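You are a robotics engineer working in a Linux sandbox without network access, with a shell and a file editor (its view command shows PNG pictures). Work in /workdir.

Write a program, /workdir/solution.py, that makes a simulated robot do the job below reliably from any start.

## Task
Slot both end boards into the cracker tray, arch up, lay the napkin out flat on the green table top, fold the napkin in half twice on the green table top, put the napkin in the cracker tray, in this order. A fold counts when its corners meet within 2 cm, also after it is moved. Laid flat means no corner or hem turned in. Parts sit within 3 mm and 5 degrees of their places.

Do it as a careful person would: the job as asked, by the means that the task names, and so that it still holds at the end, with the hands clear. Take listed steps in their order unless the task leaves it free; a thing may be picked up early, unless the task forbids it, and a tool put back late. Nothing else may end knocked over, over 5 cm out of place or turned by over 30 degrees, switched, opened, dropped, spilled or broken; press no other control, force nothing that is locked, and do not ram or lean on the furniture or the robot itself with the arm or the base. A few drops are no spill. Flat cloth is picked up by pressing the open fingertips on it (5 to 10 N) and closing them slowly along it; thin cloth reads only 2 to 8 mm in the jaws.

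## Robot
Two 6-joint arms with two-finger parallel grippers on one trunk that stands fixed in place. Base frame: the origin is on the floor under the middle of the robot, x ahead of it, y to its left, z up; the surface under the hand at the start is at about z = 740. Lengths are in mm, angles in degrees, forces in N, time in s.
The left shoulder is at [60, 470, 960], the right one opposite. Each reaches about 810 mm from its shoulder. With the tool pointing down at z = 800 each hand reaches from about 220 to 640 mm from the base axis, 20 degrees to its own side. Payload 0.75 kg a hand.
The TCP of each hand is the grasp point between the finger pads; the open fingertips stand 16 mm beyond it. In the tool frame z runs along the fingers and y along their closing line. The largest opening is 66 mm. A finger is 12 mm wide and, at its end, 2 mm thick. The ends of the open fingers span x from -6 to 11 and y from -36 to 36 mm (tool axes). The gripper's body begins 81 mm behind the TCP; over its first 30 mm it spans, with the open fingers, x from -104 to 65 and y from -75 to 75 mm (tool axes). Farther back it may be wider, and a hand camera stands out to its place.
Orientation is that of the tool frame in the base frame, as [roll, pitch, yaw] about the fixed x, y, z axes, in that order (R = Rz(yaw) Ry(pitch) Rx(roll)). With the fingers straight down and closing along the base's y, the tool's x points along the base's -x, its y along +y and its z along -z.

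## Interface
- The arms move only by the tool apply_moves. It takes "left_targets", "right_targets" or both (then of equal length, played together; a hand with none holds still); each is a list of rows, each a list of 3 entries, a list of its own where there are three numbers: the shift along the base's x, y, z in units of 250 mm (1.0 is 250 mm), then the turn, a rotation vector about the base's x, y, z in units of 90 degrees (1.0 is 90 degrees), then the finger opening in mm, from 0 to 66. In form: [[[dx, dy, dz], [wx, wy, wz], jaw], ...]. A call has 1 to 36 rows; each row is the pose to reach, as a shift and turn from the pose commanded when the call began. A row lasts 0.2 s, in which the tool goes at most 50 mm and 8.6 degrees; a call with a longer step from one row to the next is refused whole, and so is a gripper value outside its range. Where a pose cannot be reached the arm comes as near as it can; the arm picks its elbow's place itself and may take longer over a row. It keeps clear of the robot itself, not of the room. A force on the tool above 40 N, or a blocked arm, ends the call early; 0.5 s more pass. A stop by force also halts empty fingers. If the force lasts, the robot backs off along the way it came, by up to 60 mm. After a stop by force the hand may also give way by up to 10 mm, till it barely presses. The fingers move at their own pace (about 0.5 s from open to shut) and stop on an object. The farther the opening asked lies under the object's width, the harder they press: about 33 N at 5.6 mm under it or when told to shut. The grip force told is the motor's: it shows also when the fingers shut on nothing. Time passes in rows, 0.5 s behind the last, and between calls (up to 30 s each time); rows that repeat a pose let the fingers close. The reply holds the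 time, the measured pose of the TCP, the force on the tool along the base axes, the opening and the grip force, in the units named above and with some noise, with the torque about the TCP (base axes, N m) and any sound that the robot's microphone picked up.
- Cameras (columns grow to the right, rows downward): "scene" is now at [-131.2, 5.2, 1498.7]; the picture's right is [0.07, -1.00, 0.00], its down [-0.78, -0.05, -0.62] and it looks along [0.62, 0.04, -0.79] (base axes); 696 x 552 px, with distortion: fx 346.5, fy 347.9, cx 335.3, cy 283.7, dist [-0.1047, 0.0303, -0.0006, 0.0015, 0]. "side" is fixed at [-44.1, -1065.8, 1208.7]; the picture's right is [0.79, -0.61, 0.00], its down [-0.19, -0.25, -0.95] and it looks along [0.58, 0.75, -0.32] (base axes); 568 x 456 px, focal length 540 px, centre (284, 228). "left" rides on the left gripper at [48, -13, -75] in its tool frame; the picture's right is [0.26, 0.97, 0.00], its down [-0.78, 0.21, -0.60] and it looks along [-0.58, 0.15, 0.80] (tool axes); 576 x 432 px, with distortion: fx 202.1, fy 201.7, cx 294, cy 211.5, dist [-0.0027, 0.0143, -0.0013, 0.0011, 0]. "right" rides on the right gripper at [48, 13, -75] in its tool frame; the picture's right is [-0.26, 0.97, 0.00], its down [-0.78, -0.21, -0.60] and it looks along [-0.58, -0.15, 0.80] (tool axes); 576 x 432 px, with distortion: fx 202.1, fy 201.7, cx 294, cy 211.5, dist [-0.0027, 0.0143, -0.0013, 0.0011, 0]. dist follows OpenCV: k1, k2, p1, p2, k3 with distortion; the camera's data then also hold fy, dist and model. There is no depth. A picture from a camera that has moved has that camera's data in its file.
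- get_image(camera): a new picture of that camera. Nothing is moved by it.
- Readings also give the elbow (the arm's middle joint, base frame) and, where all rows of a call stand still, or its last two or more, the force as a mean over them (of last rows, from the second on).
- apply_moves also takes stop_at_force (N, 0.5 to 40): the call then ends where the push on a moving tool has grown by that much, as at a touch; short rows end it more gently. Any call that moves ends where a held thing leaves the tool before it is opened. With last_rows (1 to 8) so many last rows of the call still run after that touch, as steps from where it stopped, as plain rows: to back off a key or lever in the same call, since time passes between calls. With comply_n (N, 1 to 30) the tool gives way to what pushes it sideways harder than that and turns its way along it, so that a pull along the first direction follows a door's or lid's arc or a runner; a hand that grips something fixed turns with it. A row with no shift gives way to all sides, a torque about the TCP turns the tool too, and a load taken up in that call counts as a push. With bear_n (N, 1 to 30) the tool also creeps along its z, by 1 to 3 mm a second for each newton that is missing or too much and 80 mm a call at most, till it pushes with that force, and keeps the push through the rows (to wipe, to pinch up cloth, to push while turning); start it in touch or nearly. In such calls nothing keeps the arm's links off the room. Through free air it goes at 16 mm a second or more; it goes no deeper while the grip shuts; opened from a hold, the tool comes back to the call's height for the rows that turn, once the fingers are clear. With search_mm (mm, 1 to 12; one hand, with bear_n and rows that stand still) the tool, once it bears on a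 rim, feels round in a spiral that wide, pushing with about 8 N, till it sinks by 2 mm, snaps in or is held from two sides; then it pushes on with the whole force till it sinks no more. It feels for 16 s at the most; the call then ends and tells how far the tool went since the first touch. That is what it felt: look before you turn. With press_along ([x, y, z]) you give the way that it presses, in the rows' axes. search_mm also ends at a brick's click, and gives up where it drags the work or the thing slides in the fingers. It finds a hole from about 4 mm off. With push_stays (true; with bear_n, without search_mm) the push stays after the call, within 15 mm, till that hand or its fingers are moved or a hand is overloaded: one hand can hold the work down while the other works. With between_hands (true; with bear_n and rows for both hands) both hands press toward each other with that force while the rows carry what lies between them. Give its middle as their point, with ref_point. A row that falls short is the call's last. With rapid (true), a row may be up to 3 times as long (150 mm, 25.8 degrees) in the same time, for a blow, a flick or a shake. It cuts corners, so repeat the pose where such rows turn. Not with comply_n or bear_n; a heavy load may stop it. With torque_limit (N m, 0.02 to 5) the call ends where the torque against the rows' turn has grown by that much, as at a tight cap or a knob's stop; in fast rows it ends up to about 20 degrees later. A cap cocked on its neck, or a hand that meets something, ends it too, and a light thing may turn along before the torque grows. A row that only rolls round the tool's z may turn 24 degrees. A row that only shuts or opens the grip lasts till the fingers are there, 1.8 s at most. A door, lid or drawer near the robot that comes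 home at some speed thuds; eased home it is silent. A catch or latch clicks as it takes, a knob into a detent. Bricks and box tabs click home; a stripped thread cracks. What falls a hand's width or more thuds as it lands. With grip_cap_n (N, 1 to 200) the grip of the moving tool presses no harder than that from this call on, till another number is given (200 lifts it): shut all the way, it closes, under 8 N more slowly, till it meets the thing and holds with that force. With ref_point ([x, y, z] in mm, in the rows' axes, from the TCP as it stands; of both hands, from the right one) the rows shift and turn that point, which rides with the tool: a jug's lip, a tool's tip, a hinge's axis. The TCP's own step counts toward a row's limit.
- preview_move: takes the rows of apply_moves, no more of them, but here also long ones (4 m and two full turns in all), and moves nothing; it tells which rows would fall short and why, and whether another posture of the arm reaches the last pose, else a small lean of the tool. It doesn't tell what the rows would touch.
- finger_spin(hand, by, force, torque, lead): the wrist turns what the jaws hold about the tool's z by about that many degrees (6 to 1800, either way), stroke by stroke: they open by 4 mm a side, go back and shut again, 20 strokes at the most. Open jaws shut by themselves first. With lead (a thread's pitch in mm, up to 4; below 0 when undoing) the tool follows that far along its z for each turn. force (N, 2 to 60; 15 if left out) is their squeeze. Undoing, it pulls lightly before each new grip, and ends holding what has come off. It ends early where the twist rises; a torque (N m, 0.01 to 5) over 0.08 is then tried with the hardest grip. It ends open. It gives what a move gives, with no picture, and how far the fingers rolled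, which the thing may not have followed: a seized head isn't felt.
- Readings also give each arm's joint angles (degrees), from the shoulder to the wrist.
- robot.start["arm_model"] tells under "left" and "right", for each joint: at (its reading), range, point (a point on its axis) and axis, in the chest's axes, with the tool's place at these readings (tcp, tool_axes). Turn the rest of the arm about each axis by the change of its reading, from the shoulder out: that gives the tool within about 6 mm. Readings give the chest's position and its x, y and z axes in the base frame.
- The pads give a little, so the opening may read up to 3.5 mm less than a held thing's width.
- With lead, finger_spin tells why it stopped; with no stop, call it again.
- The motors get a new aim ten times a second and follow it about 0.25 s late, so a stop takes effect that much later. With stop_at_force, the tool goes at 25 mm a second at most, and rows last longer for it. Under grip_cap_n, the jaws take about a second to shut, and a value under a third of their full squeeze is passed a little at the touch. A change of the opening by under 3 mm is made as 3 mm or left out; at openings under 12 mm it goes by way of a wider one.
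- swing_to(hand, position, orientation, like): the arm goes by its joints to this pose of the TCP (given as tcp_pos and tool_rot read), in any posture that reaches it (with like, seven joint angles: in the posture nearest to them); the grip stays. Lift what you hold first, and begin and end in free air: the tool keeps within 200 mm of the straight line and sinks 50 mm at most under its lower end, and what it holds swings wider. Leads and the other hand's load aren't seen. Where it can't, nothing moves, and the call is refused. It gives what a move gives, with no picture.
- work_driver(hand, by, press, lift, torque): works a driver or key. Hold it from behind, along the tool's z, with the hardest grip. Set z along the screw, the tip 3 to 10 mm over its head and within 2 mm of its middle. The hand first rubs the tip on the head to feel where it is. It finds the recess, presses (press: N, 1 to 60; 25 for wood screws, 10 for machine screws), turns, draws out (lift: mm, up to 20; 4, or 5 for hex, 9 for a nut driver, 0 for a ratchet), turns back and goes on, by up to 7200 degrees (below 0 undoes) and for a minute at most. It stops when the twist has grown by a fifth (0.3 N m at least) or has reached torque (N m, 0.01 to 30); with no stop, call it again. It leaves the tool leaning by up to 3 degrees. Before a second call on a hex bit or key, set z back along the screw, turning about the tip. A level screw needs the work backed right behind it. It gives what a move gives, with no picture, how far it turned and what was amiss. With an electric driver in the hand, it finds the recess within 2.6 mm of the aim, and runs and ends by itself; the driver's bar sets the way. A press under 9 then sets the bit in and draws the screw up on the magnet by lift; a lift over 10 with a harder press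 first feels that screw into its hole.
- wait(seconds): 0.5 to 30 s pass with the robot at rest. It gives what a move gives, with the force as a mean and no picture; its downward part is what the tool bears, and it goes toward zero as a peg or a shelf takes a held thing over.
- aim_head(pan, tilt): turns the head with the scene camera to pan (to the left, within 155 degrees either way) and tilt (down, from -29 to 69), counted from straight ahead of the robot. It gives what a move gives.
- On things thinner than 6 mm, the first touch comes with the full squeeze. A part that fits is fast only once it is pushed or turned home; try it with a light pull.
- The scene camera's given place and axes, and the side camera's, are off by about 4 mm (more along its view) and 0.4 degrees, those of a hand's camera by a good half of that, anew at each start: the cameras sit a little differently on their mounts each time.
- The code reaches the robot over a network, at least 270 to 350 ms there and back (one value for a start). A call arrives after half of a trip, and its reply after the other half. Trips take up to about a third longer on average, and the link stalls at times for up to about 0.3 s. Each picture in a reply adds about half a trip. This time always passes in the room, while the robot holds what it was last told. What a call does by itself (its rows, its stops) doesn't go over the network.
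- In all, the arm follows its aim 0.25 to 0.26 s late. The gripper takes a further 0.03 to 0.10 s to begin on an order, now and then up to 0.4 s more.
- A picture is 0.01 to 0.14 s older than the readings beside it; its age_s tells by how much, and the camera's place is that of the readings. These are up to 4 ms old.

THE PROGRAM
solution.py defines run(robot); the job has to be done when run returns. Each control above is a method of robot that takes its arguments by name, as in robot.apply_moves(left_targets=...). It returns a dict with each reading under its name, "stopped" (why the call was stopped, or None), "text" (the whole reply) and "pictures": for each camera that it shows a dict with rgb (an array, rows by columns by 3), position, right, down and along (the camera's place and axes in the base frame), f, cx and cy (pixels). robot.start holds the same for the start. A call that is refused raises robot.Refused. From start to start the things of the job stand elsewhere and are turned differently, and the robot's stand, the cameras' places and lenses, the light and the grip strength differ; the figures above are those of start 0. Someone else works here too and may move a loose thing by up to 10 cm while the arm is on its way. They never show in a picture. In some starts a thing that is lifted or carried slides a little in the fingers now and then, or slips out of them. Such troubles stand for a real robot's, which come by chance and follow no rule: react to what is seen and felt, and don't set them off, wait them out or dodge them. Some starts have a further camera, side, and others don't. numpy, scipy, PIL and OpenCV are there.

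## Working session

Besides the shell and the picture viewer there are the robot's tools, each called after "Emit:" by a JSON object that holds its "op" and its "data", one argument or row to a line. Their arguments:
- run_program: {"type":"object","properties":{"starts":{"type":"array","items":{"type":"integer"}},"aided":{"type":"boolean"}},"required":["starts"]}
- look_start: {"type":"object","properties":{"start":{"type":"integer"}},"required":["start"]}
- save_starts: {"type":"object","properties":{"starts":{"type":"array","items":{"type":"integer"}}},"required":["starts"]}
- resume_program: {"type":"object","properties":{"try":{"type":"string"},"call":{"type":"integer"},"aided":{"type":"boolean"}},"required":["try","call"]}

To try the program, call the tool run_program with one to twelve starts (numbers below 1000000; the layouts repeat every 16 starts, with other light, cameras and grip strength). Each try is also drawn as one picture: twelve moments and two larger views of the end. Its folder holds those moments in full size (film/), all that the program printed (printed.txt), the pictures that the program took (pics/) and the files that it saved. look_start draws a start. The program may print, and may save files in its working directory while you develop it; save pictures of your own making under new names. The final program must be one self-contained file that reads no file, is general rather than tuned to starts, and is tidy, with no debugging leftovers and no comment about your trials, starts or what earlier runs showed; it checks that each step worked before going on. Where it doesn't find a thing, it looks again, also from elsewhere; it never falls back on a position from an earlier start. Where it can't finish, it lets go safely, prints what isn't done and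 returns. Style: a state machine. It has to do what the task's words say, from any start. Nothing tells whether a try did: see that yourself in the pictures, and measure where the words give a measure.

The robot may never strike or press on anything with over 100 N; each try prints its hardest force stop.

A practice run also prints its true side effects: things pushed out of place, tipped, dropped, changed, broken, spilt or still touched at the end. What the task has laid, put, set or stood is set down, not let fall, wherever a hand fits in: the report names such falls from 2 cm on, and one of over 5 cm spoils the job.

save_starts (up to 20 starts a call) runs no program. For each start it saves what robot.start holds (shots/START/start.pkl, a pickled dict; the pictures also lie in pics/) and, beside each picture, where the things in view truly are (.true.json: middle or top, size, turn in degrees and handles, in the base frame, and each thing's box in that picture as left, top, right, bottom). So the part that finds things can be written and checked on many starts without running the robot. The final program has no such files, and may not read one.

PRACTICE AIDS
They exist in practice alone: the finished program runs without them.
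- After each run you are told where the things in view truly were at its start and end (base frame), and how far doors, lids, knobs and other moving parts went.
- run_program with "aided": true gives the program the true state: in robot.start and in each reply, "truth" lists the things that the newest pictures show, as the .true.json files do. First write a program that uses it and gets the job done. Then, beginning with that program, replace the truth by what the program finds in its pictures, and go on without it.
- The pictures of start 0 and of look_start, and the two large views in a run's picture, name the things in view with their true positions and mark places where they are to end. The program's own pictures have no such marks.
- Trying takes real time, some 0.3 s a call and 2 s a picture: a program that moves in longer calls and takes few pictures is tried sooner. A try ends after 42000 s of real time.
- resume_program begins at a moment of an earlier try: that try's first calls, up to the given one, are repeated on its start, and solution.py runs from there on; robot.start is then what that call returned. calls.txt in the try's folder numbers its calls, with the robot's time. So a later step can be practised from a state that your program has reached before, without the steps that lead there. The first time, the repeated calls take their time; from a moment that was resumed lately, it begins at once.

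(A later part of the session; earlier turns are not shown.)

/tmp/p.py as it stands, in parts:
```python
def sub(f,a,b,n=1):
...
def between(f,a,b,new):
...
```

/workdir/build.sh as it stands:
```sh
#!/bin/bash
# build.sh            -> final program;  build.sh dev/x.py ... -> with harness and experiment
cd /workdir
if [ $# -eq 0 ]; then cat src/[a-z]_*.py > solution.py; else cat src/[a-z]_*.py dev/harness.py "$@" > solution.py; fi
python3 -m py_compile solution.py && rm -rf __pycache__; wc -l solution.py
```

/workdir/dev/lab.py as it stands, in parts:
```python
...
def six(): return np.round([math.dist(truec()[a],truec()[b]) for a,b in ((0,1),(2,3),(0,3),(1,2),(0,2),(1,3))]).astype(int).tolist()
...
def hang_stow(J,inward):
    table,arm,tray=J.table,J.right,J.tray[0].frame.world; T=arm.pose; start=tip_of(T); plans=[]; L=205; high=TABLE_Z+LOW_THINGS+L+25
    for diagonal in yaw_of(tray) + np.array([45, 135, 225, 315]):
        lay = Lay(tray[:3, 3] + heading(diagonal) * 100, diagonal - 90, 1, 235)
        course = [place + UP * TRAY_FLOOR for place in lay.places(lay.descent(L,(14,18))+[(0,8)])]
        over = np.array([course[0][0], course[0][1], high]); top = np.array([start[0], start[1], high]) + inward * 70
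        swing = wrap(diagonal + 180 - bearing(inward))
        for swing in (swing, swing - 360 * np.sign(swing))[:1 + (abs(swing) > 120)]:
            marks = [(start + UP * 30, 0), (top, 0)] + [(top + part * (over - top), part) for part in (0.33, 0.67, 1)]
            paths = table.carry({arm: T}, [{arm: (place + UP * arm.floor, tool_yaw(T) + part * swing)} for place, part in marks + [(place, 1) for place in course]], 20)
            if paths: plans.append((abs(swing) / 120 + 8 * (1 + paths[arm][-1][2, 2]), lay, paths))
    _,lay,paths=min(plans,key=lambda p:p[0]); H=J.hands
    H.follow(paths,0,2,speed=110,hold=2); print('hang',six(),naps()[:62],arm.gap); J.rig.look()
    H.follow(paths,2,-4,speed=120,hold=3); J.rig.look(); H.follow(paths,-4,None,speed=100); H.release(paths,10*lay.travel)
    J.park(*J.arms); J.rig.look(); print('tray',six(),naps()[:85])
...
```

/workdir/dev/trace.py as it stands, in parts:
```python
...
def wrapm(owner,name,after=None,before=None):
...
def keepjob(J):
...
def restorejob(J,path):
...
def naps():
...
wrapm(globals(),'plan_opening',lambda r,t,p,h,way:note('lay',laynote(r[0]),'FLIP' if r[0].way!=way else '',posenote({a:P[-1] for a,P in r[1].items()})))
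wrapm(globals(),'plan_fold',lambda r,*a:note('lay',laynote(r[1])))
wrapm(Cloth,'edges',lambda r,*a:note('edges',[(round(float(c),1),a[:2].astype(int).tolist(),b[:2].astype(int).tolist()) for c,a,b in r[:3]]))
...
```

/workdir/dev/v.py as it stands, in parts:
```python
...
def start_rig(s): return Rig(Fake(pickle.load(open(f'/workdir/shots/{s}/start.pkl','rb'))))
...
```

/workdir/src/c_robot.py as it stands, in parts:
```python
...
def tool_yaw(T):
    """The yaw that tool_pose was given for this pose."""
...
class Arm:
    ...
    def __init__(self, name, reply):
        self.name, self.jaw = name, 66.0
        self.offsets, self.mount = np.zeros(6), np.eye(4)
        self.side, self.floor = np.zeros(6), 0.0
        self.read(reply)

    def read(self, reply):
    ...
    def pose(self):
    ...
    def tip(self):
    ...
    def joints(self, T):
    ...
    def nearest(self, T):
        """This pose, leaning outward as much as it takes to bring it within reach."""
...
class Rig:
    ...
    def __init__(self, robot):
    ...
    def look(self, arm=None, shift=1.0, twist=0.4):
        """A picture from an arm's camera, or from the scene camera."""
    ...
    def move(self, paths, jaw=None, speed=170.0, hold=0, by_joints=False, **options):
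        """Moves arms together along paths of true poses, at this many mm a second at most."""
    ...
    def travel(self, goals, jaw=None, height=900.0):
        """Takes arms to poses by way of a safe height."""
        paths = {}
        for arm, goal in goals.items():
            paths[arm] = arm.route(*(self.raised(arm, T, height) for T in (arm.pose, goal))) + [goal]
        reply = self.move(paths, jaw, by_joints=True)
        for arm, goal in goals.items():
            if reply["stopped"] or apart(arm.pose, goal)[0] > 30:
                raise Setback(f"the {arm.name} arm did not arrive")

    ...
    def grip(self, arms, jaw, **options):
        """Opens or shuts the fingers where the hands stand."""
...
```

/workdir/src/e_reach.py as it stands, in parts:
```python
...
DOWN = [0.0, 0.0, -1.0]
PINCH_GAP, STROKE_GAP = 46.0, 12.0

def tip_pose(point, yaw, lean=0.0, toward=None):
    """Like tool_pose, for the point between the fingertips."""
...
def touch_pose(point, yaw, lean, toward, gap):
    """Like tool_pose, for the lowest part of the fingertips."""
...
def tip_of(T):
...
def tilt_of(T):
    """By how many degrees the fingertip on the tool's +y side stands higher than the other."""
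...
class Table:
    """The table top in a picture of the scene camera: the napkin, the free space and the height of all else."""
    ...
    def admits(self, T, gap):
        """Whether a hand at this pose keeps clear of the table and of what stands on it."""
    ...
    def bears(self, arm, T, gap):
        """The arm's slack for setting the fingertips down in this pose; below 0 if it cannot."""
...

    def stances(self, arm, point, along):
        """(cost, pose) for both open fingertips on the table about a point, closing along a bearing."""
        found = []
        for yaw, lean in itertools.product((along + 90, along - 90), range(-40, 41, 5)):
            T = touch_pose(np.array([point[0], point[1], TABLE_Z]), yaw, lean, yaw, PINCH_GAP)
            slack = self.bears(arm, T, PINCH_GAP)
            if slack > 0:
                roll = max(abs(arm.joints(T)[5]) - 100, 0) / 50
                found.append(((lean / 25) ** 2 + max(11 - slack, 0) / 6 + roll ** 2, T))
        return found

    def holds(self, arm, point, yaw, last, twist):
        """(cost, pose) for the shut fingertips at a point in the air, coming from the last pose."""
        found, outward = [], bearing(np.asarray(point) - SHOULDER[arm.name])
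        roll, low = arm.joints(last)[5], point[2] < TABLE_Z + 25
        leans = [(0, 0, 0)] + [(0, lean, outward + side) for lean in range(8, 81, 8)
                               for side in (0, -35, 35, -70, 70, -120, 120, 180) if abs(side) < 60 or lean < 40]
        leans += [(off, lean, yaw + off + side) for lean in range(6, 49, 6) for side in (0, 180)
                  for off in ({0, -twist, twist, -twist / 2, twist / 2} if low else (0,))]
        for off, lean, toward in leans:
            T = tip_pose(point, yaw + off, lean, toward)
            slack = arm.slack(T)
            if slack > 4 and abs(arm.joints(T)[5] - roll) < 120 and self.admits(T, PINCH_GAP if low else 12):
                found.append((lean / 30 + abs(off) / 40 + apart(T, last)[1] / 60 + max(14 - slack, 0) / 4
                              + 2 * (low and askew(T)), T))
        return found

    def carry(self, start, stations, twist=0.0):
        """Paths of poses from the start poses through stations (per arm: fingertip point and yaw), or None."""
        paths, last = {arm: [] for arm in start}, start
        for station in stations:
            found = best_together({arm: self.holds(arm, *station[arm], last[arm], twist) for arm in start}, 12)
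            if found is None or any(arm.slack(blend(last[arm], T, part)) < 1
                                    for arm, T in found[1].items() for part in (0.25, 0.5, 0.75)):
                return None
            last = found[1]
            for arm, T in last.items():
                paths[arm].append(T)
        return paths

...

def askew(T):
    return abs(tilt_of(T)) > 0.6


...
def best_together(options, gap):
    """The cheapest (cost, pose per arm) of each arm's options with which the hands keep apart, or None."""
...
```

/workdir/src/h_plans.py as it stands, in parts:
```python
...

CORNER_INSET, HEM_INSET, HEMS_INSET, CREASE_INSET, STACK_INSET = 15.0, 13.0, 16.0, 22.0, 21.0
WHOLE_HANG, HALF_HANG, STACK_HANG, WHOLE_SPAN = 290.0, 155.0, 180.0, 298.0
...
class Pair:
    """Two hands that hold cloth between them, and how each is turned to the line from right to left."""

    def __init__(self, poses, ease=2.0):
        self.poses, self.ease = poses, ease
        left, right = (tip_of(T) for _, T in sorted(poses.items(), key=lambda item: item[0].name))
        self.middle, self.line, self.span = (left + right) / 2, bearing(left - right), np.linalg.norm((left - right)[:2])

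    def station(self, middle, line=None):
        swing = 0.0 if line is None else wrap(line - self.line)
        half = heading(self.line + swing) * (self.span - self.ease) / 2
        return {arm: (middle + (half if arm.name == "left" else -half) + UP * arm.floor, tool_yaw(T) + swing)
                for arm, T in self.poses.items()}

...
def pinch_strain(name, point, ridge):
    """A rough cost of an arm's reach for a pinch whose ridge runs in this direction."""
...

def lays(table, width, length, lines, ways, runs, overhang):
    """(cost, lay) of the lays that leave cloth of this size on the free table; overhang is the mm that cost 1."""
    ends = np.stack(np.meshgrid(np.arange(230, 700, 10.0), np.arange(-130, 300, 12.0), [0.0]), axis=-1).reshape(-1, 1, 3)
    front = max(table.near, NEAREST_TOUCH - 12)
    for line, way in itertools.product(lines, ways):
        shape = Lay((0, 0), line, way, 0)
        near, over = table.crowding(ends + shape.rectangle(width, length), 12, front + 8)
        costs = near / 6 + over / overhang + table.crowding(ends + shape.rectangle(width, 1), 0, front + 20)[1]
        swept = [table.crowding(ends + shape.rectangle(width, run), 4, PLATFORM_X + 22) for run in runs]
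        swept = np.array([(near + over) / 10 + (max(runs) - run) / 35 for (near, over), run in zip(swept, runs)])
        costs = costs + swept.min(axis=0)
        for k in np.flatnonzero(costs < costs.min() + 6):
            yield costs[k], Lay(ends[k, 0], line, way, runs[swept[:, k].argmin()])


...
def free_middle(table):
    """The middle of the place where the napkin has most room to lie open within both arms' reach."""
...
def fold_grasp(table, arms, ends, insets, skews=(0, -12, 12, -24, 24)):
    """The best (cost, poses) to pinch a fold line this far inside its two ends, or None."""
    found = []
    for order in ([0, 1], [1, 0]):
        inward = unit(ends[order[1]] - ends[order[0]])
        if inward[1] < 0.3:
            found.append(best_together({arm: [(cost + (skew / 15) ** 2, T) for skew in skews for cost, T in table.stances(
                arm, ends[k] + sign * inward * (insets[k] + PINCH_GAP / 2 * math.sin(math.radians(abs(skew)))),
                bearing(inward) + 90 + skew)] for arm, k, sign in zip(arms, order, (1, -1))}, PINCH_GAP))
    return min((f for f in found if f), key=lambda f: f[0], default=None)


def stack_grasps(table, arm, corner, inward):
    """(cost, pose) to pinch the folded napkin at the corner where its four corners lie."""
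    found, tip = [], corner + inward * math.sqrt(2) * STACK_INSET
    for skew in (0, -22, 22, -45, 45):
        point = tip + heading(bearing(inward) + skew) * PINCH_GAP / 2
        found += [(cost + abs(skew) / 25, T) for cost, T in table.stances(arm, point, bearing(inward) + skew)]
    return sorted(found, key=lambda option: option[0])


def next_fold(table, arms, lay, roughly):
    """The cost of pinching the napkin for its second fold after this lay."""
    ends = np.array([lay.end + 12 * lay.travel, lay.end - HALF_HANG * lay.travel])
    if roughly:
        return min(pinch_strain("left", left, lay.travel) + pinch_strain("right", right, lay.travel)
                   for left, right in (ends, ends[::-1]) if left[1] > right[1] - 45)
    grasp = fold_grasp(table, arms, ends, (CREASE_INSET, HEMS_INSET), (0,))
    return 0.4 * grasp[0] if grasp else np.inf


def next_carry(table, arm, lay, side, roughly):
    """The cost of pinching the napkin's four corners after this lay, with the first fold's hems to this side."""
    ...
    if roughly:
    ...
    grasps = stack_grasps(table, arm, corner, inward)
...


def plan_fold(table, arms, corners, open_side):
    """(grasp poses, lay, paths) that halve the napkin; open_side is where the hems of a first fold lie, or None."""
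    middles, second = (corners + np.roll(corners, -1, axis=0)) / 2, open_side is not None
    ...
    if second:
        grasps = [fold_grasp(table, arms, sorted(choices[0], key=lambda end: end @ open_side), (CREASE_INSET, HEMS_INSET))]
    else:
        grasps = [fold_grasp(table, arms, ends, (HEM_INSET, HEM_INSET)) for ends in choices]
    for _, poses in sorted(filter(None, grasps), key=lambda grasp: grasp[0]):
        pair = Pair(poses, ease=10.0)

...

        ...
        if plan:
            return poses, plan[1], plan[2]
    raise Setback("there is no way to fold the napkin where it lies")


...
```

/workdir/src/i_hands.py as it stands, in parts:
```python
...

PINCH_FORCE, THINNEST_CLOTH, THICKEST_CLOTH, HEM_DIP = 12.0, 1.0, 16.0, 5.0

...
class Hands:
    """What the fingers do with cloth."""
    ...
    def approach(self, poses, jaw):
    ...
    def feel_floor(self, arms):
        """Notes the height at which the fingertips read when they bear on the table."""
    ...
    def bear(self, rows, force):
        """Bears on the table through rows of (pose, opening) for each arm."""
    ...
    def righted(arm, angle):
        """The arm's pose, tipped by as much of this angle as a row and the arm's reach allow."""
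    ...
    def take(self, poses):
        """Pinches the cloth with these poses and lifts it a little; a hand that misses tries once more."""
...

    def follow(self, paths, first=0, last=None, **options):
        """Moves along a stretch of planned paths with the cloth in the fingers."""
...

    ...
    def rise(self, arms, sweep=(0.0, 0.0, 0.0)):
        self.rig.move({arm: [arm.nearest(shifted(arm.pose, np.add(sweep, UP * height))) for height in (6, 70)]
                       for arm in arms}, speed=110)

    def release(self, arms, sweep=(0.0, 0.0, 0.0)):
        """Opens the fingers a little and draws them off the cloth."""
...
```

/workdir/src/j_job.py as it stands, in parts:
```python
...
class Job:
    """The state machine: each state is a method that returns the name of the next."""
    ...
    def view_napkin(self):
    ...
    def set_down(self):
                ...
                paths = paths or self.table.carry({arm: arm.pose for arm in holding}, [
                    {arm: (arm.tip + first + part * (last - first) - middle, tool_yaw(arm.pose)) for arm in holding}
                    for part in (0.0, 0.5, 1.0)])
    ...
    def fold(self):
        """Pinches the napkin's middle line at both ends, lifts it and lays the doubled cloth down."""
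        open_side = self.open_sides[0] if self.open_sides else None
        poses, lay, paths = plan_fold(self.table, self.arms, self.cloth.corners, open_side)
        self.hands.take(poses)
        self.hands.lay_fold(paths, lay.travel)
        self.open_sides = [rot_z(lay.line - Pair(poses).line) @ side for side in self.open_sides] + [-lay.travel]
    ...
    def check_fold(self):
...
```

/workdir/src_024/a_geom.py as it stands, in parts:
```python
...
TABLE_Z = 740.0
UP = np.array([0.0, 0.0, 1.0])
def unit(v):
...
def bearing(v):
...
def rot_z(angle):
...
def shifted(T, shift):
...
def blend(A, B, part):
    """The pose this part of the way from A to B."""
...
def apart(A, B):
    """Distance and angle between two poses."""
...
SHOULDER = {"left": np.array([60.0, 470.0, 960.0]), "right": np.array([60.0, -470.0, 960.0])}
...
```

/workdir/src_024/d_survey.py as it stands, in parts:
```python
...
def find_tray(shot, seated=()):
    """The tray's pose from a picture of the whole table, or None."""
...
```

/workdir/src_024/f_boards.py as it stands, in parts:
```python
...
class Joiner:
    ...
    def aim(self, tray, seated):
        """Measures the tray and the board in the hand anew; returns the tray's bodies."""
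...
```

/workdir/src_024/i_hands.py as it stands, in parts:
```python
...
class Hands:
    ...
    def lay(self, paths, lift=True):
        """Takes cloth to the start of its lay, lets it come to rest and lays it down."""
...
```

```bash
cd /workdir; cat /tmp/p.py; ls runs/026_start0/state_*; cat > /tmp/ed.py <<'E'
exec(open('/tmp/p.py').read())
sub('e_reach','PINCH_GAP, STROKE_GAP = 46.0, 12.0','PINCH_GAP, STROKE_GAP, SCOOP_GAP, FULL_GAP = 46.0, 12.0, 44.0, 66.0')
sub('e_reach','''    def stances(self, arm, point, along):''','''    def stances(self, arm, point, along, gap=PINCH_GAP):''')
sub('e_reach','''yaw, lean, yaw, PINCH_GAP)
            slack = self.bears(arm, T, PINCH_GAP)
            if slack > 0:
                roll = max(abs(arm.joints(T)[5]) - 100, 0) / 50
                found.append(((lean / 25) ** 2 + max(11 - slack, 0) / 6 + roll ** 2, T))
        return found
''','''yaw, lean, yaw, gap)
            slack = self.bears(arm, T, gap)
            if slack > 0:
                found.append(((lean / 25) ** 2 + effort(arm, T, slack), T))
        return found

    def scoops(self, arm, point, inward):
        """(cost, pose) for the lower fingertip to slide inward over the table, under an edge that stands up at a point."""
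        found = []
        for lean, side, skew in itertools.product((42, 36, 30), (90, -90), (0, -15, 15, -30, 30)):
            toward = bearing(inward) + skew
            T = touch_pose(np.array([point[0], point[1], TABLE_Z]), toward + side, lean, toward, SCOOP_GAP)
            slack = min(self.bears(arm, shifted(T, inward * step), SCOOP_GAP) for step in (-SCOOP_START, SCOOP_DEPTH))
            if slack > 0:
                found.append(((42 - lean) / 10 + (skew / 20) ** 2 + effort(arm, T, slack), T))
        return found
''')
sub('e_reach','PINCH_GAP, STROKE_GAP, SCOOP_GAP, FULL_GAP = 46.0, 12.0, 44.0, 66.0','PINCH_GAP, STROKE_GAP, SCOOP_GAP, FULL_GAP = 46.0, 12.0, 44.0, 66.0\nSCOOP_START, SCOOP_DEPTH = 14.0, 12.0')
between('e_reach','    def holds(self, arm, point, yaw, last, twist):','    def carry(','''    def holds(self, arm, point, yaw, aim, last, twist):
        """(cost, pose) for the shut fingertips at a point in the air, best pointing along aim, coming from the last pose."""
        found, outward = [], bearing(np.asarray(point) - SHOULDER[arm.name])
        roll, low, upright = arm.joints(last)[5], point[2] < TABLE_Z + 25, aim[2] < -0.99
        leans = [(0, 0, 0)] + [(0, lean, outward + side) for lean in range(8, 81, 8)
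                               for side in (0, -35, 35, -70, 70, -120, 120, 180) if abs(side) < 60 or lean < 40]
        if upright:
            leans += [(off, lean, yaw + off + side) for lean in range(6, 49, 6) for side in (0, 180)
                      for off in ({0, -twist, twist, -twist / 2, twist / 2} if low else (0,))]
        else:
            leans += [(0, lean, bearing(aim) + side) for lean in range(10, 51, 8) for side in (0, -20, 20)]
        for off, lean, toward in leans:
            T = tip_pose(point, yaw + off, lean, toward)
            slack = arm.slack(T)
            if slack > 4 and abs(arm.joints(T)[5] - roll) < 120 and self.admits(T, PINCH_GAP if low and upright else 12):
                found.append((math.degrees(math.acos(min(T[:3, 2] @ aim, 1))) / 30 + abs(off) / 40 + apart(T, last)[1] / 60
                              + max(14 - slack, 0) / 4 + 2 * (low and upright and askew(T)), T))
        return found

''')
sub('e_reach','(per arm: fingertip point and yaw)','(per arm: fingertip point, yaw and aim)')
sub('e_reach','def askew(T):','''def effort(arm, T, slack):
    """A cost for a pose near the end of the arm's reach or of its wrist's roll."""
    return max(11 - slack, 0) / 6 + (max(abs(arm.joints(T)[5]) - 100, 0) / 50) ** 2


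def askew(T):''')
sub('h_plans','''tool_yaw(T) + swing)
                for arm, T in self.poses.items()}''','''tool_yaw(T) + swing,
                      rot_z(swing) @ T[:3, 2] if abs(tilt_of(T)) > 20 else DOWN) for arm, T in self.poses.items()}''')
sub('h_plans','tool_yaw(T) + part * swing)}','tool_yaw(T) + part * swing, DOWN)}')
sub('j_job','- middle, tool_yaw(arm.pose)) for','- middle, tool_yaw(arm.pose), DOWN) for')
E
python3 /tmp/ed.py; grep -n "def holds" -B3 -A3 src/e_reach.py | head -20; cat dev/t37.py; cat dev/v.py | head -60
```

```text
def sub(f,a,b,n=1):
    f='/workdir/src/'+f
    s=open(f).read(); assert s.count(a)>=1,(f,a); assert n!=1 or s.count(a)==1,(f,a,s.count(a)); open(f,'w').write(s.replace(a,b))
def between(f,a,b,new):
    f='/workdir/src/'+f
    s=open(f).read(); i=s.index(a); j=s.index(b,i) if b else len(s); open(f,'w').write(s[:i]+new+s[j:])
runs/026_start0/state_0.pkl
runs/026_start0/state_102.pkl
runs/026_start0/state_104.pkl
runs/026_start0/state_16.pkl
runs/026_start0/state_17.pkl
runs/026_start0/state_23.pkl
runs/026_start0/state_25.pkl
runs/026_start0/state_41.pkl
runs/026_start0/state_43.pkl
runs/026_start0/state_57.pkl
runs/026_start0/state_59.pkl
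runs/026_start0/state_69.pkl
runs/026_start0/state_75.pkl
runs/026_start0/state_85.pkl
runs/026_start0/state_90.pkl
129-                found.append(((lean / 25) ** 2 + max(11 - slack, 0) / 6 + roll ** 2, T))
130-        return found
131-
132:    def holds(self, arm, point, yaw, last, twist):
133-        """(cost, pose) for the shut fingertips at a point in the air, coming from the last pose."""
134-        found, outward = [], bearing(np.asarray(point) - SHOULDER[arm.name])
135-        roll, low = arm.joints(last)[5], point[2] < TABLE_Z + 25
from v import *
import time,multiprocessing as mp
def pn(poses): return ' '.join('%s%s y%.0f l%.0f%s'%(a.name[0],tip_of(T)[:2].round().astype(int),tool_yaw(T),math.degrees(math.acos(min(-T[2,2],1))),'A'*bool(askew(T))) for a,T in poses.items())
def one(s):
    g=start_rig(s); sh=g.look(); tray=find_tray(sh,[]); t=Table(sh,tray); arms=(g.left,g.right); home=free_middle(t); out='%d near %d home %s'%(s,t.near,home[:2])
    C=home+np.array([[-1,-1,0],[1,-1,0],[1,1,0],[-1,1,0]])*170; sides=[]
    try:
        for f in (0,1):
            t0=time.time(); poses,lay,paths=plan_fold(t,arms,C,sides[0] if sides else None); P=Pair(poses)
            w=(P.span+(26,38)[f])/2; a,b=lay.end+12*lay.travel,lay.end-(HALF_HANG+6)*lay.travel
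            C=np.array([a-w*lay.across,a+w*lay.across,b+w*lay.across,b-w*lay.across])[::lay.way]
            sides=[rot_z(lay.line-P.line)@x for x in sides]+[-lay.travel]
            out+='\n   F%d %s -> %s trav %.0f run %d (%.0fs)'%(f+1,pn(poses),pn({a:p[-1] for a,p in paths.items()}),bearing(lay.travel),lay.run,time.time()-t0)
        k=np.argmax(C@sum(sides)); t0=time.time()
        T,lay,paths=plan_stowing(t,g.right,C[k],unit(C[k-2]-C[k]),tray)
        out+='\n   S %s -> %s (%.0fs)'%(pn({g.right:T}),pn({g.right:paths[g.right][-1]}),time.time()-t0)
    except Setback as e: out+=' FAIL '+str(e)
    return out
if __name__=='__main__':
    with mp.Pool(2) as p: print('\n'.join(p.map(one,[int(a) for a in sys.argv[1:]] or range(16))))
from u import *
import re
for f in sorted(glob.glob('/workdir/src/[b-y]_*.py')): exec(compile(open(f).read(),f,'exec'))
def draw(shot,bodies,others=(),k=2,crop=None):
    im=cv2.resize(shot.rgb[:,:,::-1].astype(np.uint8),None,fx=k,fy=k,interpolation=cv2.INTER_CUBIC)
    for c in cv2.findContours(shot.hidden,cv2.RETR_LIST,cv2.CHAIN_APPROX_NONE)[0]: cv2.polylines(im,[c*k],True,(255,128,0),1)
    A=[]
    for b in bodies:
        e=Edges(shot,b,list(bodies)+list(others))
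        if not len(e.at): continue
        e.seek_edge(1.5); A.append(e.at)
        for p,w,m in zip(e.at,e.weight/e.density,e.misses()):
            cv2.circle(im,tuple(np.round(((p+.5)*k-.5)*16).astype(int)),14,(255,255,0) if w>.3 and abs(m)<.8 else (0,0,255),-1,cv2.LINE_AA,4)
    if crop and A:
        A=np.vstack(A); a=np.maximum((A.min(0)-crop)*k,0).astype(int); b=((A.max(0)+crop)*k).astype(int); im=im[a[1]:b[1],a[0]:b[0]]
    return im
class Fake:
    class Refused(Exception): pass
    def __init__(s,start): s.start=start
    def get_image(s,camera): return {'pictures':s.start['pictures']}
def start_rig(s): return Rig(Fake(pickle.load(open(f'/workdir/shots/{s}/start.pkl','rb'))))
def start_truth(s): return json.load(open(f'/workdir/shots/{s}/pics/000_scene.true.json'))['things']
def load_log(run):
    d=glob.glob(f'/workdir/runs/{run}*')[0] if not os.path.isdir(run) else run
    L=pickle.load(open(d+'/log.pkl','rb')); files=sorted(glob.glob(d+'/pics/*.png'))
    by={}
    for f in files: by.setdefault(os.path.basename(f)[:-4].split('_')[1],[]).append(f)
    for cam,fs in by.items():
        ents=[e[2]['pictures'][cam] for e in L if cam in (e[2].get('pictures') or {})]
        for p,f in zip(ents[::-1],fs[::-1]): p['rgb']=cv2.imread(f)[:,:,::-1].copy(); p['file']=f
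    return L
class Replay:
    class Refused(Exception): pass
    def __init__(s,L,at=0):
        s.L=L; s.k=at
        s.start=[e[2] for e in L[:at+1] if 'left_tcp_pos' in e[2]][-1]; s.truth=L[at][2].get('truth')
    def thing(s, name): return [t for t in s.truth or [] if t["name"] == name and "centre" in t]
    def __getattr__(s,name):
        def f(**k):
            s.k+=1; n,_,r,_=s.L[s.k]
            assert n==name,(s.k,n,name)
            if 'refused' in r: raise s.Refused(r['refused'])
            if r.get('truth'): s.truth=r['truth']
            return r
        return f
def restore(rig, path):
    d = pickle.load(open(path, "rb")); rig.head_error = d["head"]; rig.head_doubt=(1.0,0.12)
    for a in (rig.left, rig.right): a.offsets, a.mount, a.side, a.jaw = d["arms"][a.name]
    return d["extra"]
def shot_at(L,k,state=None,**kw):
    g=Rig(Replay(L,k-1))
    if state: restore(g,state)
    cam=L[k][1]['camera']
    return g,g.look(None if cam=='scene' else getattr(g,cam),**kw)Traceback (most recent call last):
  File "/tmp/ed.py", line 2, in <module>
    sub('e_reach','PINCH_GAP, STROKE_GAP = 46.0, 12.0','PINCH_GAP, STROKE_GAP, SCOOP_GAP, FULL_GAP = 46.0, 12.0, 44.0, 66.0')
    ~~~^^^^^^^^^^^^^^^^^^^^^^^^^^^^^^^^^^^^^^^^^^^^^^^^^^^^^^^^^^^^^^^^^^^^^^^^^^^^^^^^^^^^^^^^^^^^^^^^^^^^^^^^^^^^^^^^^^^^^^
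  File "<string>", line 3, in sub
FileNotFoundError: [Errno 2] No such file or directory: '/workdir/src/e_reach'
```

```bash
cd /workdir; sed -i "s#f='/workdir/src/'+f#f='/workdir/src/'+f+('' if f.endswith('.py') else '.py')#" /tmp/p.py; cp /tmp/p.py dev/p.py
python3 - <<'E'
s=open('/tmp/ed.py').read()
s=s.replace('''            slack = min(self.bears(arm, shifted(T, inward * step), SCOOP_GAP) for step in (-SCOOP_START, SCOOP_DEPTH))
''','''            slack = min(self.bears(arm, T, SCOOP_GAP), arm.slack(backed(T)) - 3)
''').replace("46.0, 12.0, 44.0, 66.0\\nSCOOP_START, SCOOP_DEPTH = 14.0, 12.0","46.0, 12.0, 50.0, 66.0").replace("for the lower fingertip to slide inward over the table, under an edge that stands up at a point.","for fingers that point inward, the lower one under an edge that stands up at a point.")
s=s.replace("'''def effort(arm","'''def backed(T):\n    \"\"\"The pose drawn back along its fingers.\"\"\"\n    return T @ pose([0, 0, -55])\n\n\ndef effort(arm")
open('/tmp/ed.py','w').write(s)
E
python3 /tmp/ed.py
cat > /tmp/ed2.py <<'E'
exec(open('/tmp/p.py').read())
sub('h_plans','def stack_grasps(','''def doubled_grasp(table, arms, hems, crease):
    """The best (cost, poses, {arm: pose that raises the hems}) to hold both layers along a fold line, or None."""
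    found, inward = [], unit(crease - hems)
    for scooping, pinching in (arms, arms[::-1]):
        if inward[1] * (1 if scooping.name == "left" else -1) > 0.35:
            continue
        ridges = table.stances(scooping, hems + inward * RIDGE_INSET, bearing(inward) + 90, FULL_GAP)
        options = {scooping: table.scoops(scooping, hems + inward * 2, inward),
                   pinching: table.stances(pinching, crease - inward * CREASE_INSET, bearing(inward) + 90)}
        grasp = ridges and best_together({arm: options[arm] for arm in arms}, PINCH_GAP)
        if grasp:
            cost, ridge = min(ridges, key=lambda option: option[0])
            found.append((grasp[0] + cost, grasp[1], {scooping: ridge}))
    return min(found, key=lambda grasp: grasp[0], default=None)


def stack_grasps(''')
sub('h_plans','STACK_INSET = 15.0, 13.0, 16.0, 22.0, 21.0','STACK_INSET = 15.0, 13.0, 18.0, 16.0, 21.0')
sub('h_plans','HEM_INSET, HEMS_INSET,','HEM_INSET, RIDGE_INSET,')
between('h_plans','    ends = np.array([lay.end + 12 * lay.travel','def next_carry','''    crease, hems, inward = lay.end + 12 * lay.travel, lay.end - HALF_HANG * lay.travel, lay.travel
    if roughly:
        return min((pinch_strain(scooping, hems, inward) + pinch_strain(pinching, crease, inward) + scoop_strain(scooping, hems, inward)
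                    for scooping, pinching, side in (("left", "right", 1), ("right", "left", -1)) if inward[1] * side < 0.35))
    grasp = doubled_grasp(table, arms, hems, crease)
    return 0.4 * grasp[0] if grasp else np.inf


''')
sub('h_plans','def lays(','''def scoop_strain(name, point, inward):
    """A rough cost of an arm's reach for fingers that point inward under an edge."""
    wrist = point - 130 * inward
    return (max(math.dist(wrist[:2], SHOULDER[name][:2]) - 560, 0) / 12) ** 2 + (max(200 - wrist[0], 0) / 15) ** 2


def lays(''')
sub('h_plans','''        grasps = [fold_grasp(table, arms, sorted(choices[0], key=lambda end: end @ open_side), (CREASE_INSET, HEMS_INSET))]''','''        grasps = [doubled_grasp(table, arms, *sorted(choices[0], key=lambda end: -end @ open_side))]''')
sub('h_plans','for _, poses in sorted(filter(None, grasps)','for _, poses, *ridge in sorted(filter(None, grasps)')
sub('h_plans','return poses, plan[1], plan[2]','return poses, ridge[0] if second else {}, plan[1], plan[2]')
sub('h_plans','"""(grasp poses, lay, paths) that halve','"""(grasp poses, ridge poses, lay, paths) that halve')
E
python3 /tmp/ed2.py
cat > dev/t37.py <<'E'
from v import *
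import time,multiprocessing as mp
def pn(poses): return ' '.join('%s%s y%.0f l%.0f%s'%(a.name[0],tip_of(T)[:2].round().astype(int),tool_yaw(T),math.degrees(math.acos(min(-T[2,2],1))),'A'*bool(askew(T))) for a,T in poses.items())
def one(s):
    global next_carry
    next_carry=lambda *a:0
    g=start_rig(s); sh=g.look(); tray=find_tray(sh,[]); t=Table(sh,tray); arms=(g.left,g.right); home=free_middle(t); out='%d near %d home %s'%(s,t.near,home[:2])
    C=home+np.array([[-1,-1,0],[1,-1,0],[1,1,0],[-1,1,0]])*170; sides=[]
    try:
        for f in (0,1):
            t0=time.time(); poses,ridge,lay,paths=plan_fold(t,arms,C,sides[0] if sides else None); P=Pair(poses)
            w=(P.span+(26,38)[f])/2; a,b=lay.end+12*lay.travel,lay.end-(HALF_HANG+6)*lay.travel
            C=np.array([a-w*lay.across,a+w*lay.across,b+w*lay.across,b-w*lay.across])[::lay.way]
            sides=[rot_z(lay.line-P.line)@x for x in sides]+[-lay.travel]
            out+='\n   F%d %s -> %s trav %.0f run %d (%.0fs)'%(f+1,pn(poses),pn({a:p[-1] for a,p in paths.items()}),bearing(lay.travel),lay.run,time.time()-t0)
    except Setback as e: out+=' FAIL '+str(e)
    return out
if __name__=='__main__':
    with mp.Pool(2) as p: print('\n'.join(p.map(one,[int(a) for a in sys.argv[1:]] or range(16))))
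E
cd dev; time python3 t37.py 0 1 4 7 10 15
```

```text
0 near 246 home [430.  50.]
   F1 l[430 207] y90 l0 r[ 430 -107] y-90 l0 -> l[480 190] y90 l0 r[ 480 -114] y-90 l0 trav 0 run 250 (3s)
   F2 l[481  38] y180 l10 r[340  38] y-90 l42A -> l[466  98] y180 l0 r[334  98] y-90 l40A trav 90 run 250 (2s)
1 near 302 home [480. 158.] FAIL there is no way to fold the napkin where it lies
4 near 226 home [410. 122.]
   F1 l[410 279] y90 l0 r[410 -30] y-90 l5 -> l[480 211] y90 l0 r[480 -87] y-90 l0 trav 0 run 250 (4s)
   F2 l[481  62] y180 l10 r[339  67] y-75 l42A -> l[454 -31] y-165 l32A r[326 -61] y-60 l24A trav -77 run 250 (3s)
7 near 296 home [470.  62.]
   F1 l[470 219] y90 l0 r[470 -90] y-90 l5 -> l[480 187] y90 l0 r[ 480 -111] y-90 l0 trav 0 run 250 (3s)
   F2 l[481  38] y180 l10 r[340  38] y-90 l42A -> l[476  98] y180 l6 r[344  98] y-90 l40A trav 90 run 250 (1s)
10 near 224 home [400. 158.]
   F1 l[400 315] y90 l0 r[400   6] y-90 l10 -> l[451 242] y105 l0 r[529 -46] y-75 l32A trav 15 run 250 (3s)
   F2 l[491  98] y-165 l10 r[354  62] y-75 l42A -> l[444 115] y-165 l0 r[316  81] y-75 l32A trav 105 run 250 (4s)
15 near 222 home [400. 170.]
   F1 l[400 327] y90 l0 r[400  18] y-90 l15 -> l[569  26] y-0 l32A r[271  26] y180 l16A trav -90 run 250 (2s)
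   F2 l[420 166] y-180 l42A r[420  35] y90 l20 -> l[450 135] y-180 l42A r[450  13] y90 l12 trav 0 run 250 (3s)
real	0m17.428s
user	0m32.293s
sys	0m0.479s
```

```bash
cd /workdir; cat > /tmp/ed.py <<'E'
exec(open('/tmp/p.py').read())
sub('i_hands','    def follow(self','''    def raise_ridge(self, arm, T):
        """Draws all layers up into an arch between the fingertips, with a light touch, and leaves it standing."""
        self.approach({arm: T}, FULL_GAP)
        self.bear({arm: [(arm.pose, FULL_GAP)] * 3}, 4)
        level = self.righted(arm, -1.3 * tilt_of(arm.pose))
        self.bear({arm: [(level, FULL_GAP)] * 3 + [(level, RIDGE_GAP)]}, 4)
        self.feel_floor([arm])
        self.rise([arm])

    def scoop(self, arm, T):
        """Slips the lower finger into an arch and takes the cloth by its faces."""
        T = shifted(T, UP * (arm.floor + 4))
        self.rig.travel({arm: backed(T)}, jaw=SCOOP_GAP, height=850)
        self.rig.move({arm: [blend(backed(T), T, 0.7), T]}, speed=70)
        self.rig.grip([arm], 0.0)

    def follow(self''')
sub('i_hands','PINCH_FORCE, THINNEST_CLOTH, THICKEST_CLOTH, HEM_DIP = 12.0, 1.0, 16.0, 5.0','PINCH_FORCE, THINNEST_CLOTH, THICKEST_CLOTH, HEM_DIP, RIDGE_GAP = 12.0, 1.0, 16.0, 5.0, 28.0')
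sub('i_hands','''        self.rig.move({arm: [arm.nearest(shifted(arm.pose, np.add(sweep, UP * height))) for height in (6, 70)]
                       for arm in arms}, speed=110)
''','''        paths = {}
        for arm in arms:
            away = -40 * unit(arm.pose[:3, 2] * [1, 1, 0]) if arm.scooping else np.array(sweep)
            paths[arm], arm.scooping = [arm.nearest(shifted(arm.pose, away + UP * height)) for height in (6, 70)], False
        self.rig.move(paths, speed=110)
''')
sub('i_hands','''        self.rig.grip([arm], 0.0)

    def follow''','''        self.rig.grip([arm], 0.0)
        arm.scooping = True

    def follow''')
sub('c_robot','self.name, self.jaw = name, 66.0','self.name, self.jaw, self.scooping = name, 66.0, False')
sub('h_plans','if abs(tilt_of(T)) > 20 else DOWN','if arm in self.flat else DOWN')
sub('h_plans','''    def __init__(self, poses, ease=2.0):
        self.poses, self.ease = poses, ease''','''    def __init__(self, poses, ease=2.0, flat=()):
        self.poses, self.ease, self.flat = poses, ease, flat''')
sub('h_plans','''    for _, poses, *ridge in sorted(filter(None, grasps), key=lambda grasp: grasp[0]):
        pair = Pair(poses, ease=10.0)''','''    for _, poses, ridges in sorted(filter(None, grasps), key=lambda grasp: grasp[0]):
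        pair = Pair(poses, ease=10.0, flat=ridges)''')
sub('h_plans','poses, ridge[0] if second else {}, plan','poses, ridges, plan')
sub('h_plans','    return min((f for f in found if f), key=lambda f: f[0], default=None)','    return min(((*f, {}) for f in found if f), key=lambda f: f[0], default=None)')
sub('j_job','''        poses, lay, paths = plan_fold(self.table, self.arms, self.cloth.corners, open_side)
        self.hands.take(poses)
''','''        poses, ridges, lay, paths = plan_fold(self.table, self.arms, self.cloth.corners, open_side)
        for arm, T in ridges.items():
            self.hands.raise_ridge(arm, T)
            self.hands.scoop(arm, poses[arm])
        self.hands.take({arm: T for arm, T in poses.items() if arm not in ridges})
''')
E
python3 /tmp/ed.py
sed -i "s/note('lay',laynote(r\[1\]))/note('lay',laynote(r[2]))/" dev/trace.py
cat > dev/e25.py <<'E'
def experiment(R):
    J=Job(R); restorejob(J,'/workdir/runs/026_start0/state_59.pkl'); J.view_napkin(); globals()['next_carry']=lambda *a:0
    J.fold(); J.check_fold(); print('fold1',six(),naps()[:62]); keepjob(J)
    H=J.hands
    wrapm(Hands,'raise_ridge',lambda r,H,a,T:(print('ridge',six(),naps()[62:]),J.rig.look(a)))
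    wrapm(Hands,'scoop',lambda r,H,a,T:(print('scoop',six(),a.gap,a.tip.round()),J.rig.look(a)))
    wrapm(Rig,'grip',before=lambda rig,arms,jaw:[rig.look(a) for a in arms if jaw==0])
    def lay_fold(H,paths,travel):
        H.follow(paths, 0, -4, speed=130, hold=3); print('air',naps()[:66],[a.gap for a in paths]); J.rig.look(); J.rig.look(J.right)
        H.follow(paths, -4, None, speed=110); print('laid',six()); J.rig.look(J.right); H.release(paths,14*travel)
    Hands.lay_fold=lay_fold
    J.fold(); J.check_fold(); print('end',six(),naps()[:80]); keepjob(J)
E
./build.sh dev/trace.py dev/lab.py dev/e25.py; cd dev; python3 dry.py 026_start0/pics/093; ls ../runs/026_start0/pics | tr '\n' ' ' | cut -c1-900; cat /tmp/dry/dev.txt | tail -5 | cut -c1-200
```

```text
2359 solution.py
fold1 [348, 347, 6, 6, 350, 344] unseen
ridge [348, 347, 6, 6, 350, 344] 
scoop [348, 347, 6, 6, 350, 344] 2 [376.  67. 767.]
air unseen [2, 2]
laid [348, 347, 6, 6, 350, 344]
end [348, 347, 6, 6, 350, 344] unseen
calls 42 sim 86 real 6
25 lines; []
000_left.json 000_left.png 000_right.json 000_right.png 000_scene.json 000_scene.png 000_side.json 000_side.png 004_scene.json 004_scene.png 006_right.json 006_right.png 008_left.json 008_left.png 011_right.json 011_right.png 013_right.json 013_right.png 014_left.json 014_left.png 018_right.json 018_right.png 019_left.json 019_left.png 022_scene.json 022_scene.png 023_scene.json 023_scene.png 034_scene.json 034_scene.png 047_scene.json 047_scene.png 058_scene.json 058_scene.png 068_scene.json 068_scene.png 078_scene.json 078_scene.png 093_scene.json 093_scene.png 095_left.json 095_left.png 096_right.json 096_right.png 113_scene.json 113_scene.png 115_right.json 115_right.png 132_scene.json 132_scene.png 
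[37 t78 r6] follow l tip [441. 115. 750.] F [0. 0. 0.] gap 2.0 fl 6.6 r tip [319.  81. 751.] F [0. 0. 0.] gap 2.0 fl 6.4 unseen
[40 t81 r6] released unseen
[40 t81 r6] ===== check_fold
[42 t86 r6] VIEW unseen
[42 t86 r6]    cloth [[398, -102], [565, -62], [471, 276], [314, 224]] len [172. 350. 166. 336.] blunt [1. 6. 7. 1.] rag [ 1.  5. 10.  9.] area 0.50 skew 5 flaws 21.8
```

Emit:
{"op": "resume_program", "data": {
  "try": "026_start0",
  "call": 59,
  "aided": true
}}

```text
start 0: the program ran to its end; ended at 253 s after 32 calls; force stops 0; side effects: party napkin is still touched; picture: runs/040_start0/film.png
truly, at the start (base frame, mm): cracker tray middle [418.0, -350.0, 761.0], turned -8.0 degrees; end board middle [612.0, -293.0, 775.0], turned -100.0 degrees; end board middle [655.0, -301.0, 775.0], turned -100.0 degrees; napkin middle [425.0, 376.0, 759.0], its own corners [[376.0, 390.0, 740.0], [350.0, 308.0, 741.0], [526.0, 376.0, 741.0], [437.0, 501.0, 741.0]], 28% lying open; green table top top [595.0, 40.0, 740.0], turned -90.0 degrees; cracker tray top [418.0, -350.0, 748.0], turned -8.0 degrees; pineapple pulp bundle middle [365.0, -740.0, 763.0], turned -90.0 degrees; small saucer middle [365.0, -740.0, 748.0], turned -90.0 degrees; juice glass middle [345.0, -855.0, 765.0], turned -90.0 degrees; wooden piston middle [400.0, -635.0, 763.0], turned -90.0 degrees; perforated sleeve middle [535.0, -665.0, 775.0], turned -90.0 degrees; juice pan middle [519.0, -815.0, 753.0], turned -90.0 degrees; press frame middle [472.0, -1040.0, 858.0], turned -90.0 degrees
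truly, at the end (base frame, mm): cracker tray middle [418.0, -350.0, 761.0], turned -8.0 degrees; end board middle [612.0, -293.0, 775.0], turned -100.0 degrees; end board middle [655.0, -301.0, 775.0], turned -100.0 degrees; napkin middle [441.0, -130.0, 807.0], its own corners [[440.0, -32.0, 741.0], [406.0, -92.0, 741.0], [414.0, -97.0, 741.0], [468.0, -41.0, 741.0]], 13% lying open; green table top top [595.0, 40.0, 740.0], turned -90.0 degrees; cracker tray top [418.0, -350.0, 748.0], turned -8.0 degrees; board rack middle [634.0, -297.0, 749.0], turned -100.0 degrees; leaflet middle [762.0, 117.0, 873.0], turned -90.0 degrees
fold1 [348, 347, 3, 2, 349, 346] (326,212,2) (325,-136,2) (327,-137,1) (328,210,1) top 10 open 
ridge [293, 333, 33, 19, 311, 316] 0.48 d [ 19  33 293 311 316 333]
scoop [293, 333, 33, 19, 311, 316] 0.0 [343.  41. 766.]
 "solution.py", line 1833, in follow
    raise Setback("the napkin slipped from the fingers")
<run_path>.Setback: the napkin slipped from the fingers

calls 32 sim 253 real 481
```

```bash
cd /workdir; cut -c1-230 runs/040_start0/dev.txt | sed -n 1,40p | grep -v "^  \|Traceback"; cd dev; python3 - <<'E'
import cv2,glob,numpy as np
fs=sorted(glob.glob('/workdir/runs/040_start0/pics/*_right.png'))
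print(fs)
ims=[cv2.imread(f) for f in fs[-3:]]
cv2.imwrite('/workdir/v/a.png',np.hstack([cv2.resize(i[20:340,110:490],None,fx=1.4,fy=1.4,interpolation=cv2.INTER_CUBIC) for i in ims]))
E
```

```text
[1 t161 r3] VIEW (274,216,1) (273,-118,1) (619,-125,5) (621,221,1) top 10 open 0.99 d [334 346 346 347 485 486]
[1 t161 r3]    cloth [[280, -119], [624, -125], [622, 223], [277, 218]] len [344. 348. 345. 337.] blunt [2. 3. 0. 1.] rag [3. 3. 2. 9.] area 1.02 skew -4 flaws 1.1
[1 t161 r3] ===== fold
[1 t161 r7] lay end [480.  38.] line 90 travel [1. 0.] run 250
[1 t161 r7] take l [449. 207.] yaw 90 lean 0 r [ 452. -109.] yaw -90 lean 0
[6 t182 r93] pinch l tip [456. 205. 742.] F [-5.  3. 13.] gap 1.5 fl 1.5 r tip [ 456. -106.  743.] F [-6. -5. 13.] gap 2.1 fl 2.0 (303,225,1) (301,-123,1) (603,-130,5) (607,217,1) top 18 open 0.89 d [302 304 347 348 457 465]
[7 t183 r107] follow l tip [456. 208. 761.] F [-1. -0. -3.] gap 1.5 fl 1.5 r tip [ 455. -109.  758.] F [-0. -0. -2.] gap 2.1 fl 2.0 (302,224,1) (300,-123,1) (604,-129,4) (609,217,1) top 37 open 0.90 d [304 307 346 347 459 465]
[8 t188 r148] follow l tip [228. 188. 908.] F [ 3. -4. -0.] gap 1.5 fl 1.5 r tip [ 230. -118.  910.] F [ 3.  5. -1.] gap 2.1 fl 2.0 (238,204,12) (213,-138,15) (224,-136,13) (240,203,11) top 184 open 0.10 d [  2  11 339 340 342 343
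[9 t192 r182] follow l tip [480. 193. 750.] F [-6.  4.  2.] gap 1.5 fl 1.5 r tip [ 483. -115.  749.] F [-7. -5.  1.] gap 2.1 fl 2.0 (326,212,2) (326,-136,2) (328,-138,1) (328,210,1) top 26 open 0.48 d [  3   3 346 348 348 350]
[11 t195 r205] released (326,212,2) (325,-136,2) (327,-137,1) (328,210,1) top 10 open 0.50 d [  2   3 346 347 348 349]
[11 t195 r205] ===== check_fold
[13 t200 r219] VIEW (326,212,2) (325,-136,2) (327,-137,1) (328,210,1) top 10 open 0.50 d [  2   3 346 347 348 349]
[13 t200 r219]    cloth [[325, -135], [498, -129], [501, 205], [320, 214]] len [173. 334. 181. 350.] blunt [4. 1. 2. 9.] rag [1. 8. 4. 6.] area 0.51 skew -4 flaws 20.9
[13 t200 r219] ===== fold
[13 t200 r221] lay end [400.  98.] line 0 travel [0. 1.] run 250
[25 t230 r326] take l [488.  38.] yaw 179 lean 15
[30 t246 r435] pinch l tip [496.  30. 744.] F [-2.  2. 13.] gap 8.2 fl 1.8 (337,191,1) (322,-116,4) (331,-132,1) (354,209,1) top 22 open 0.48 d [ 19  25 307 323 327 342]
[31 t248 r449] follow l tip [495.  28. 754.] F [-8.  9.  2.] gap 2.1 fl 1.8 (338,191,1) (322,-116,4) (331,-132,1) (354,209,1) top 27 open 0.48 d [ 19  24 307 323 327 342]
[32 t253 r481] SETBACK in follow the napkin slipped from the fingers
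[32 t253 r481] SETBACK in fold the napkin slipped from the fingers
['/workdir/runs/040_start0/pics/105_right.png', '/workdir/runs/040_start0/pics/109_right.png', '/workdir/runs/040_start0/pics/111_right.png']
```

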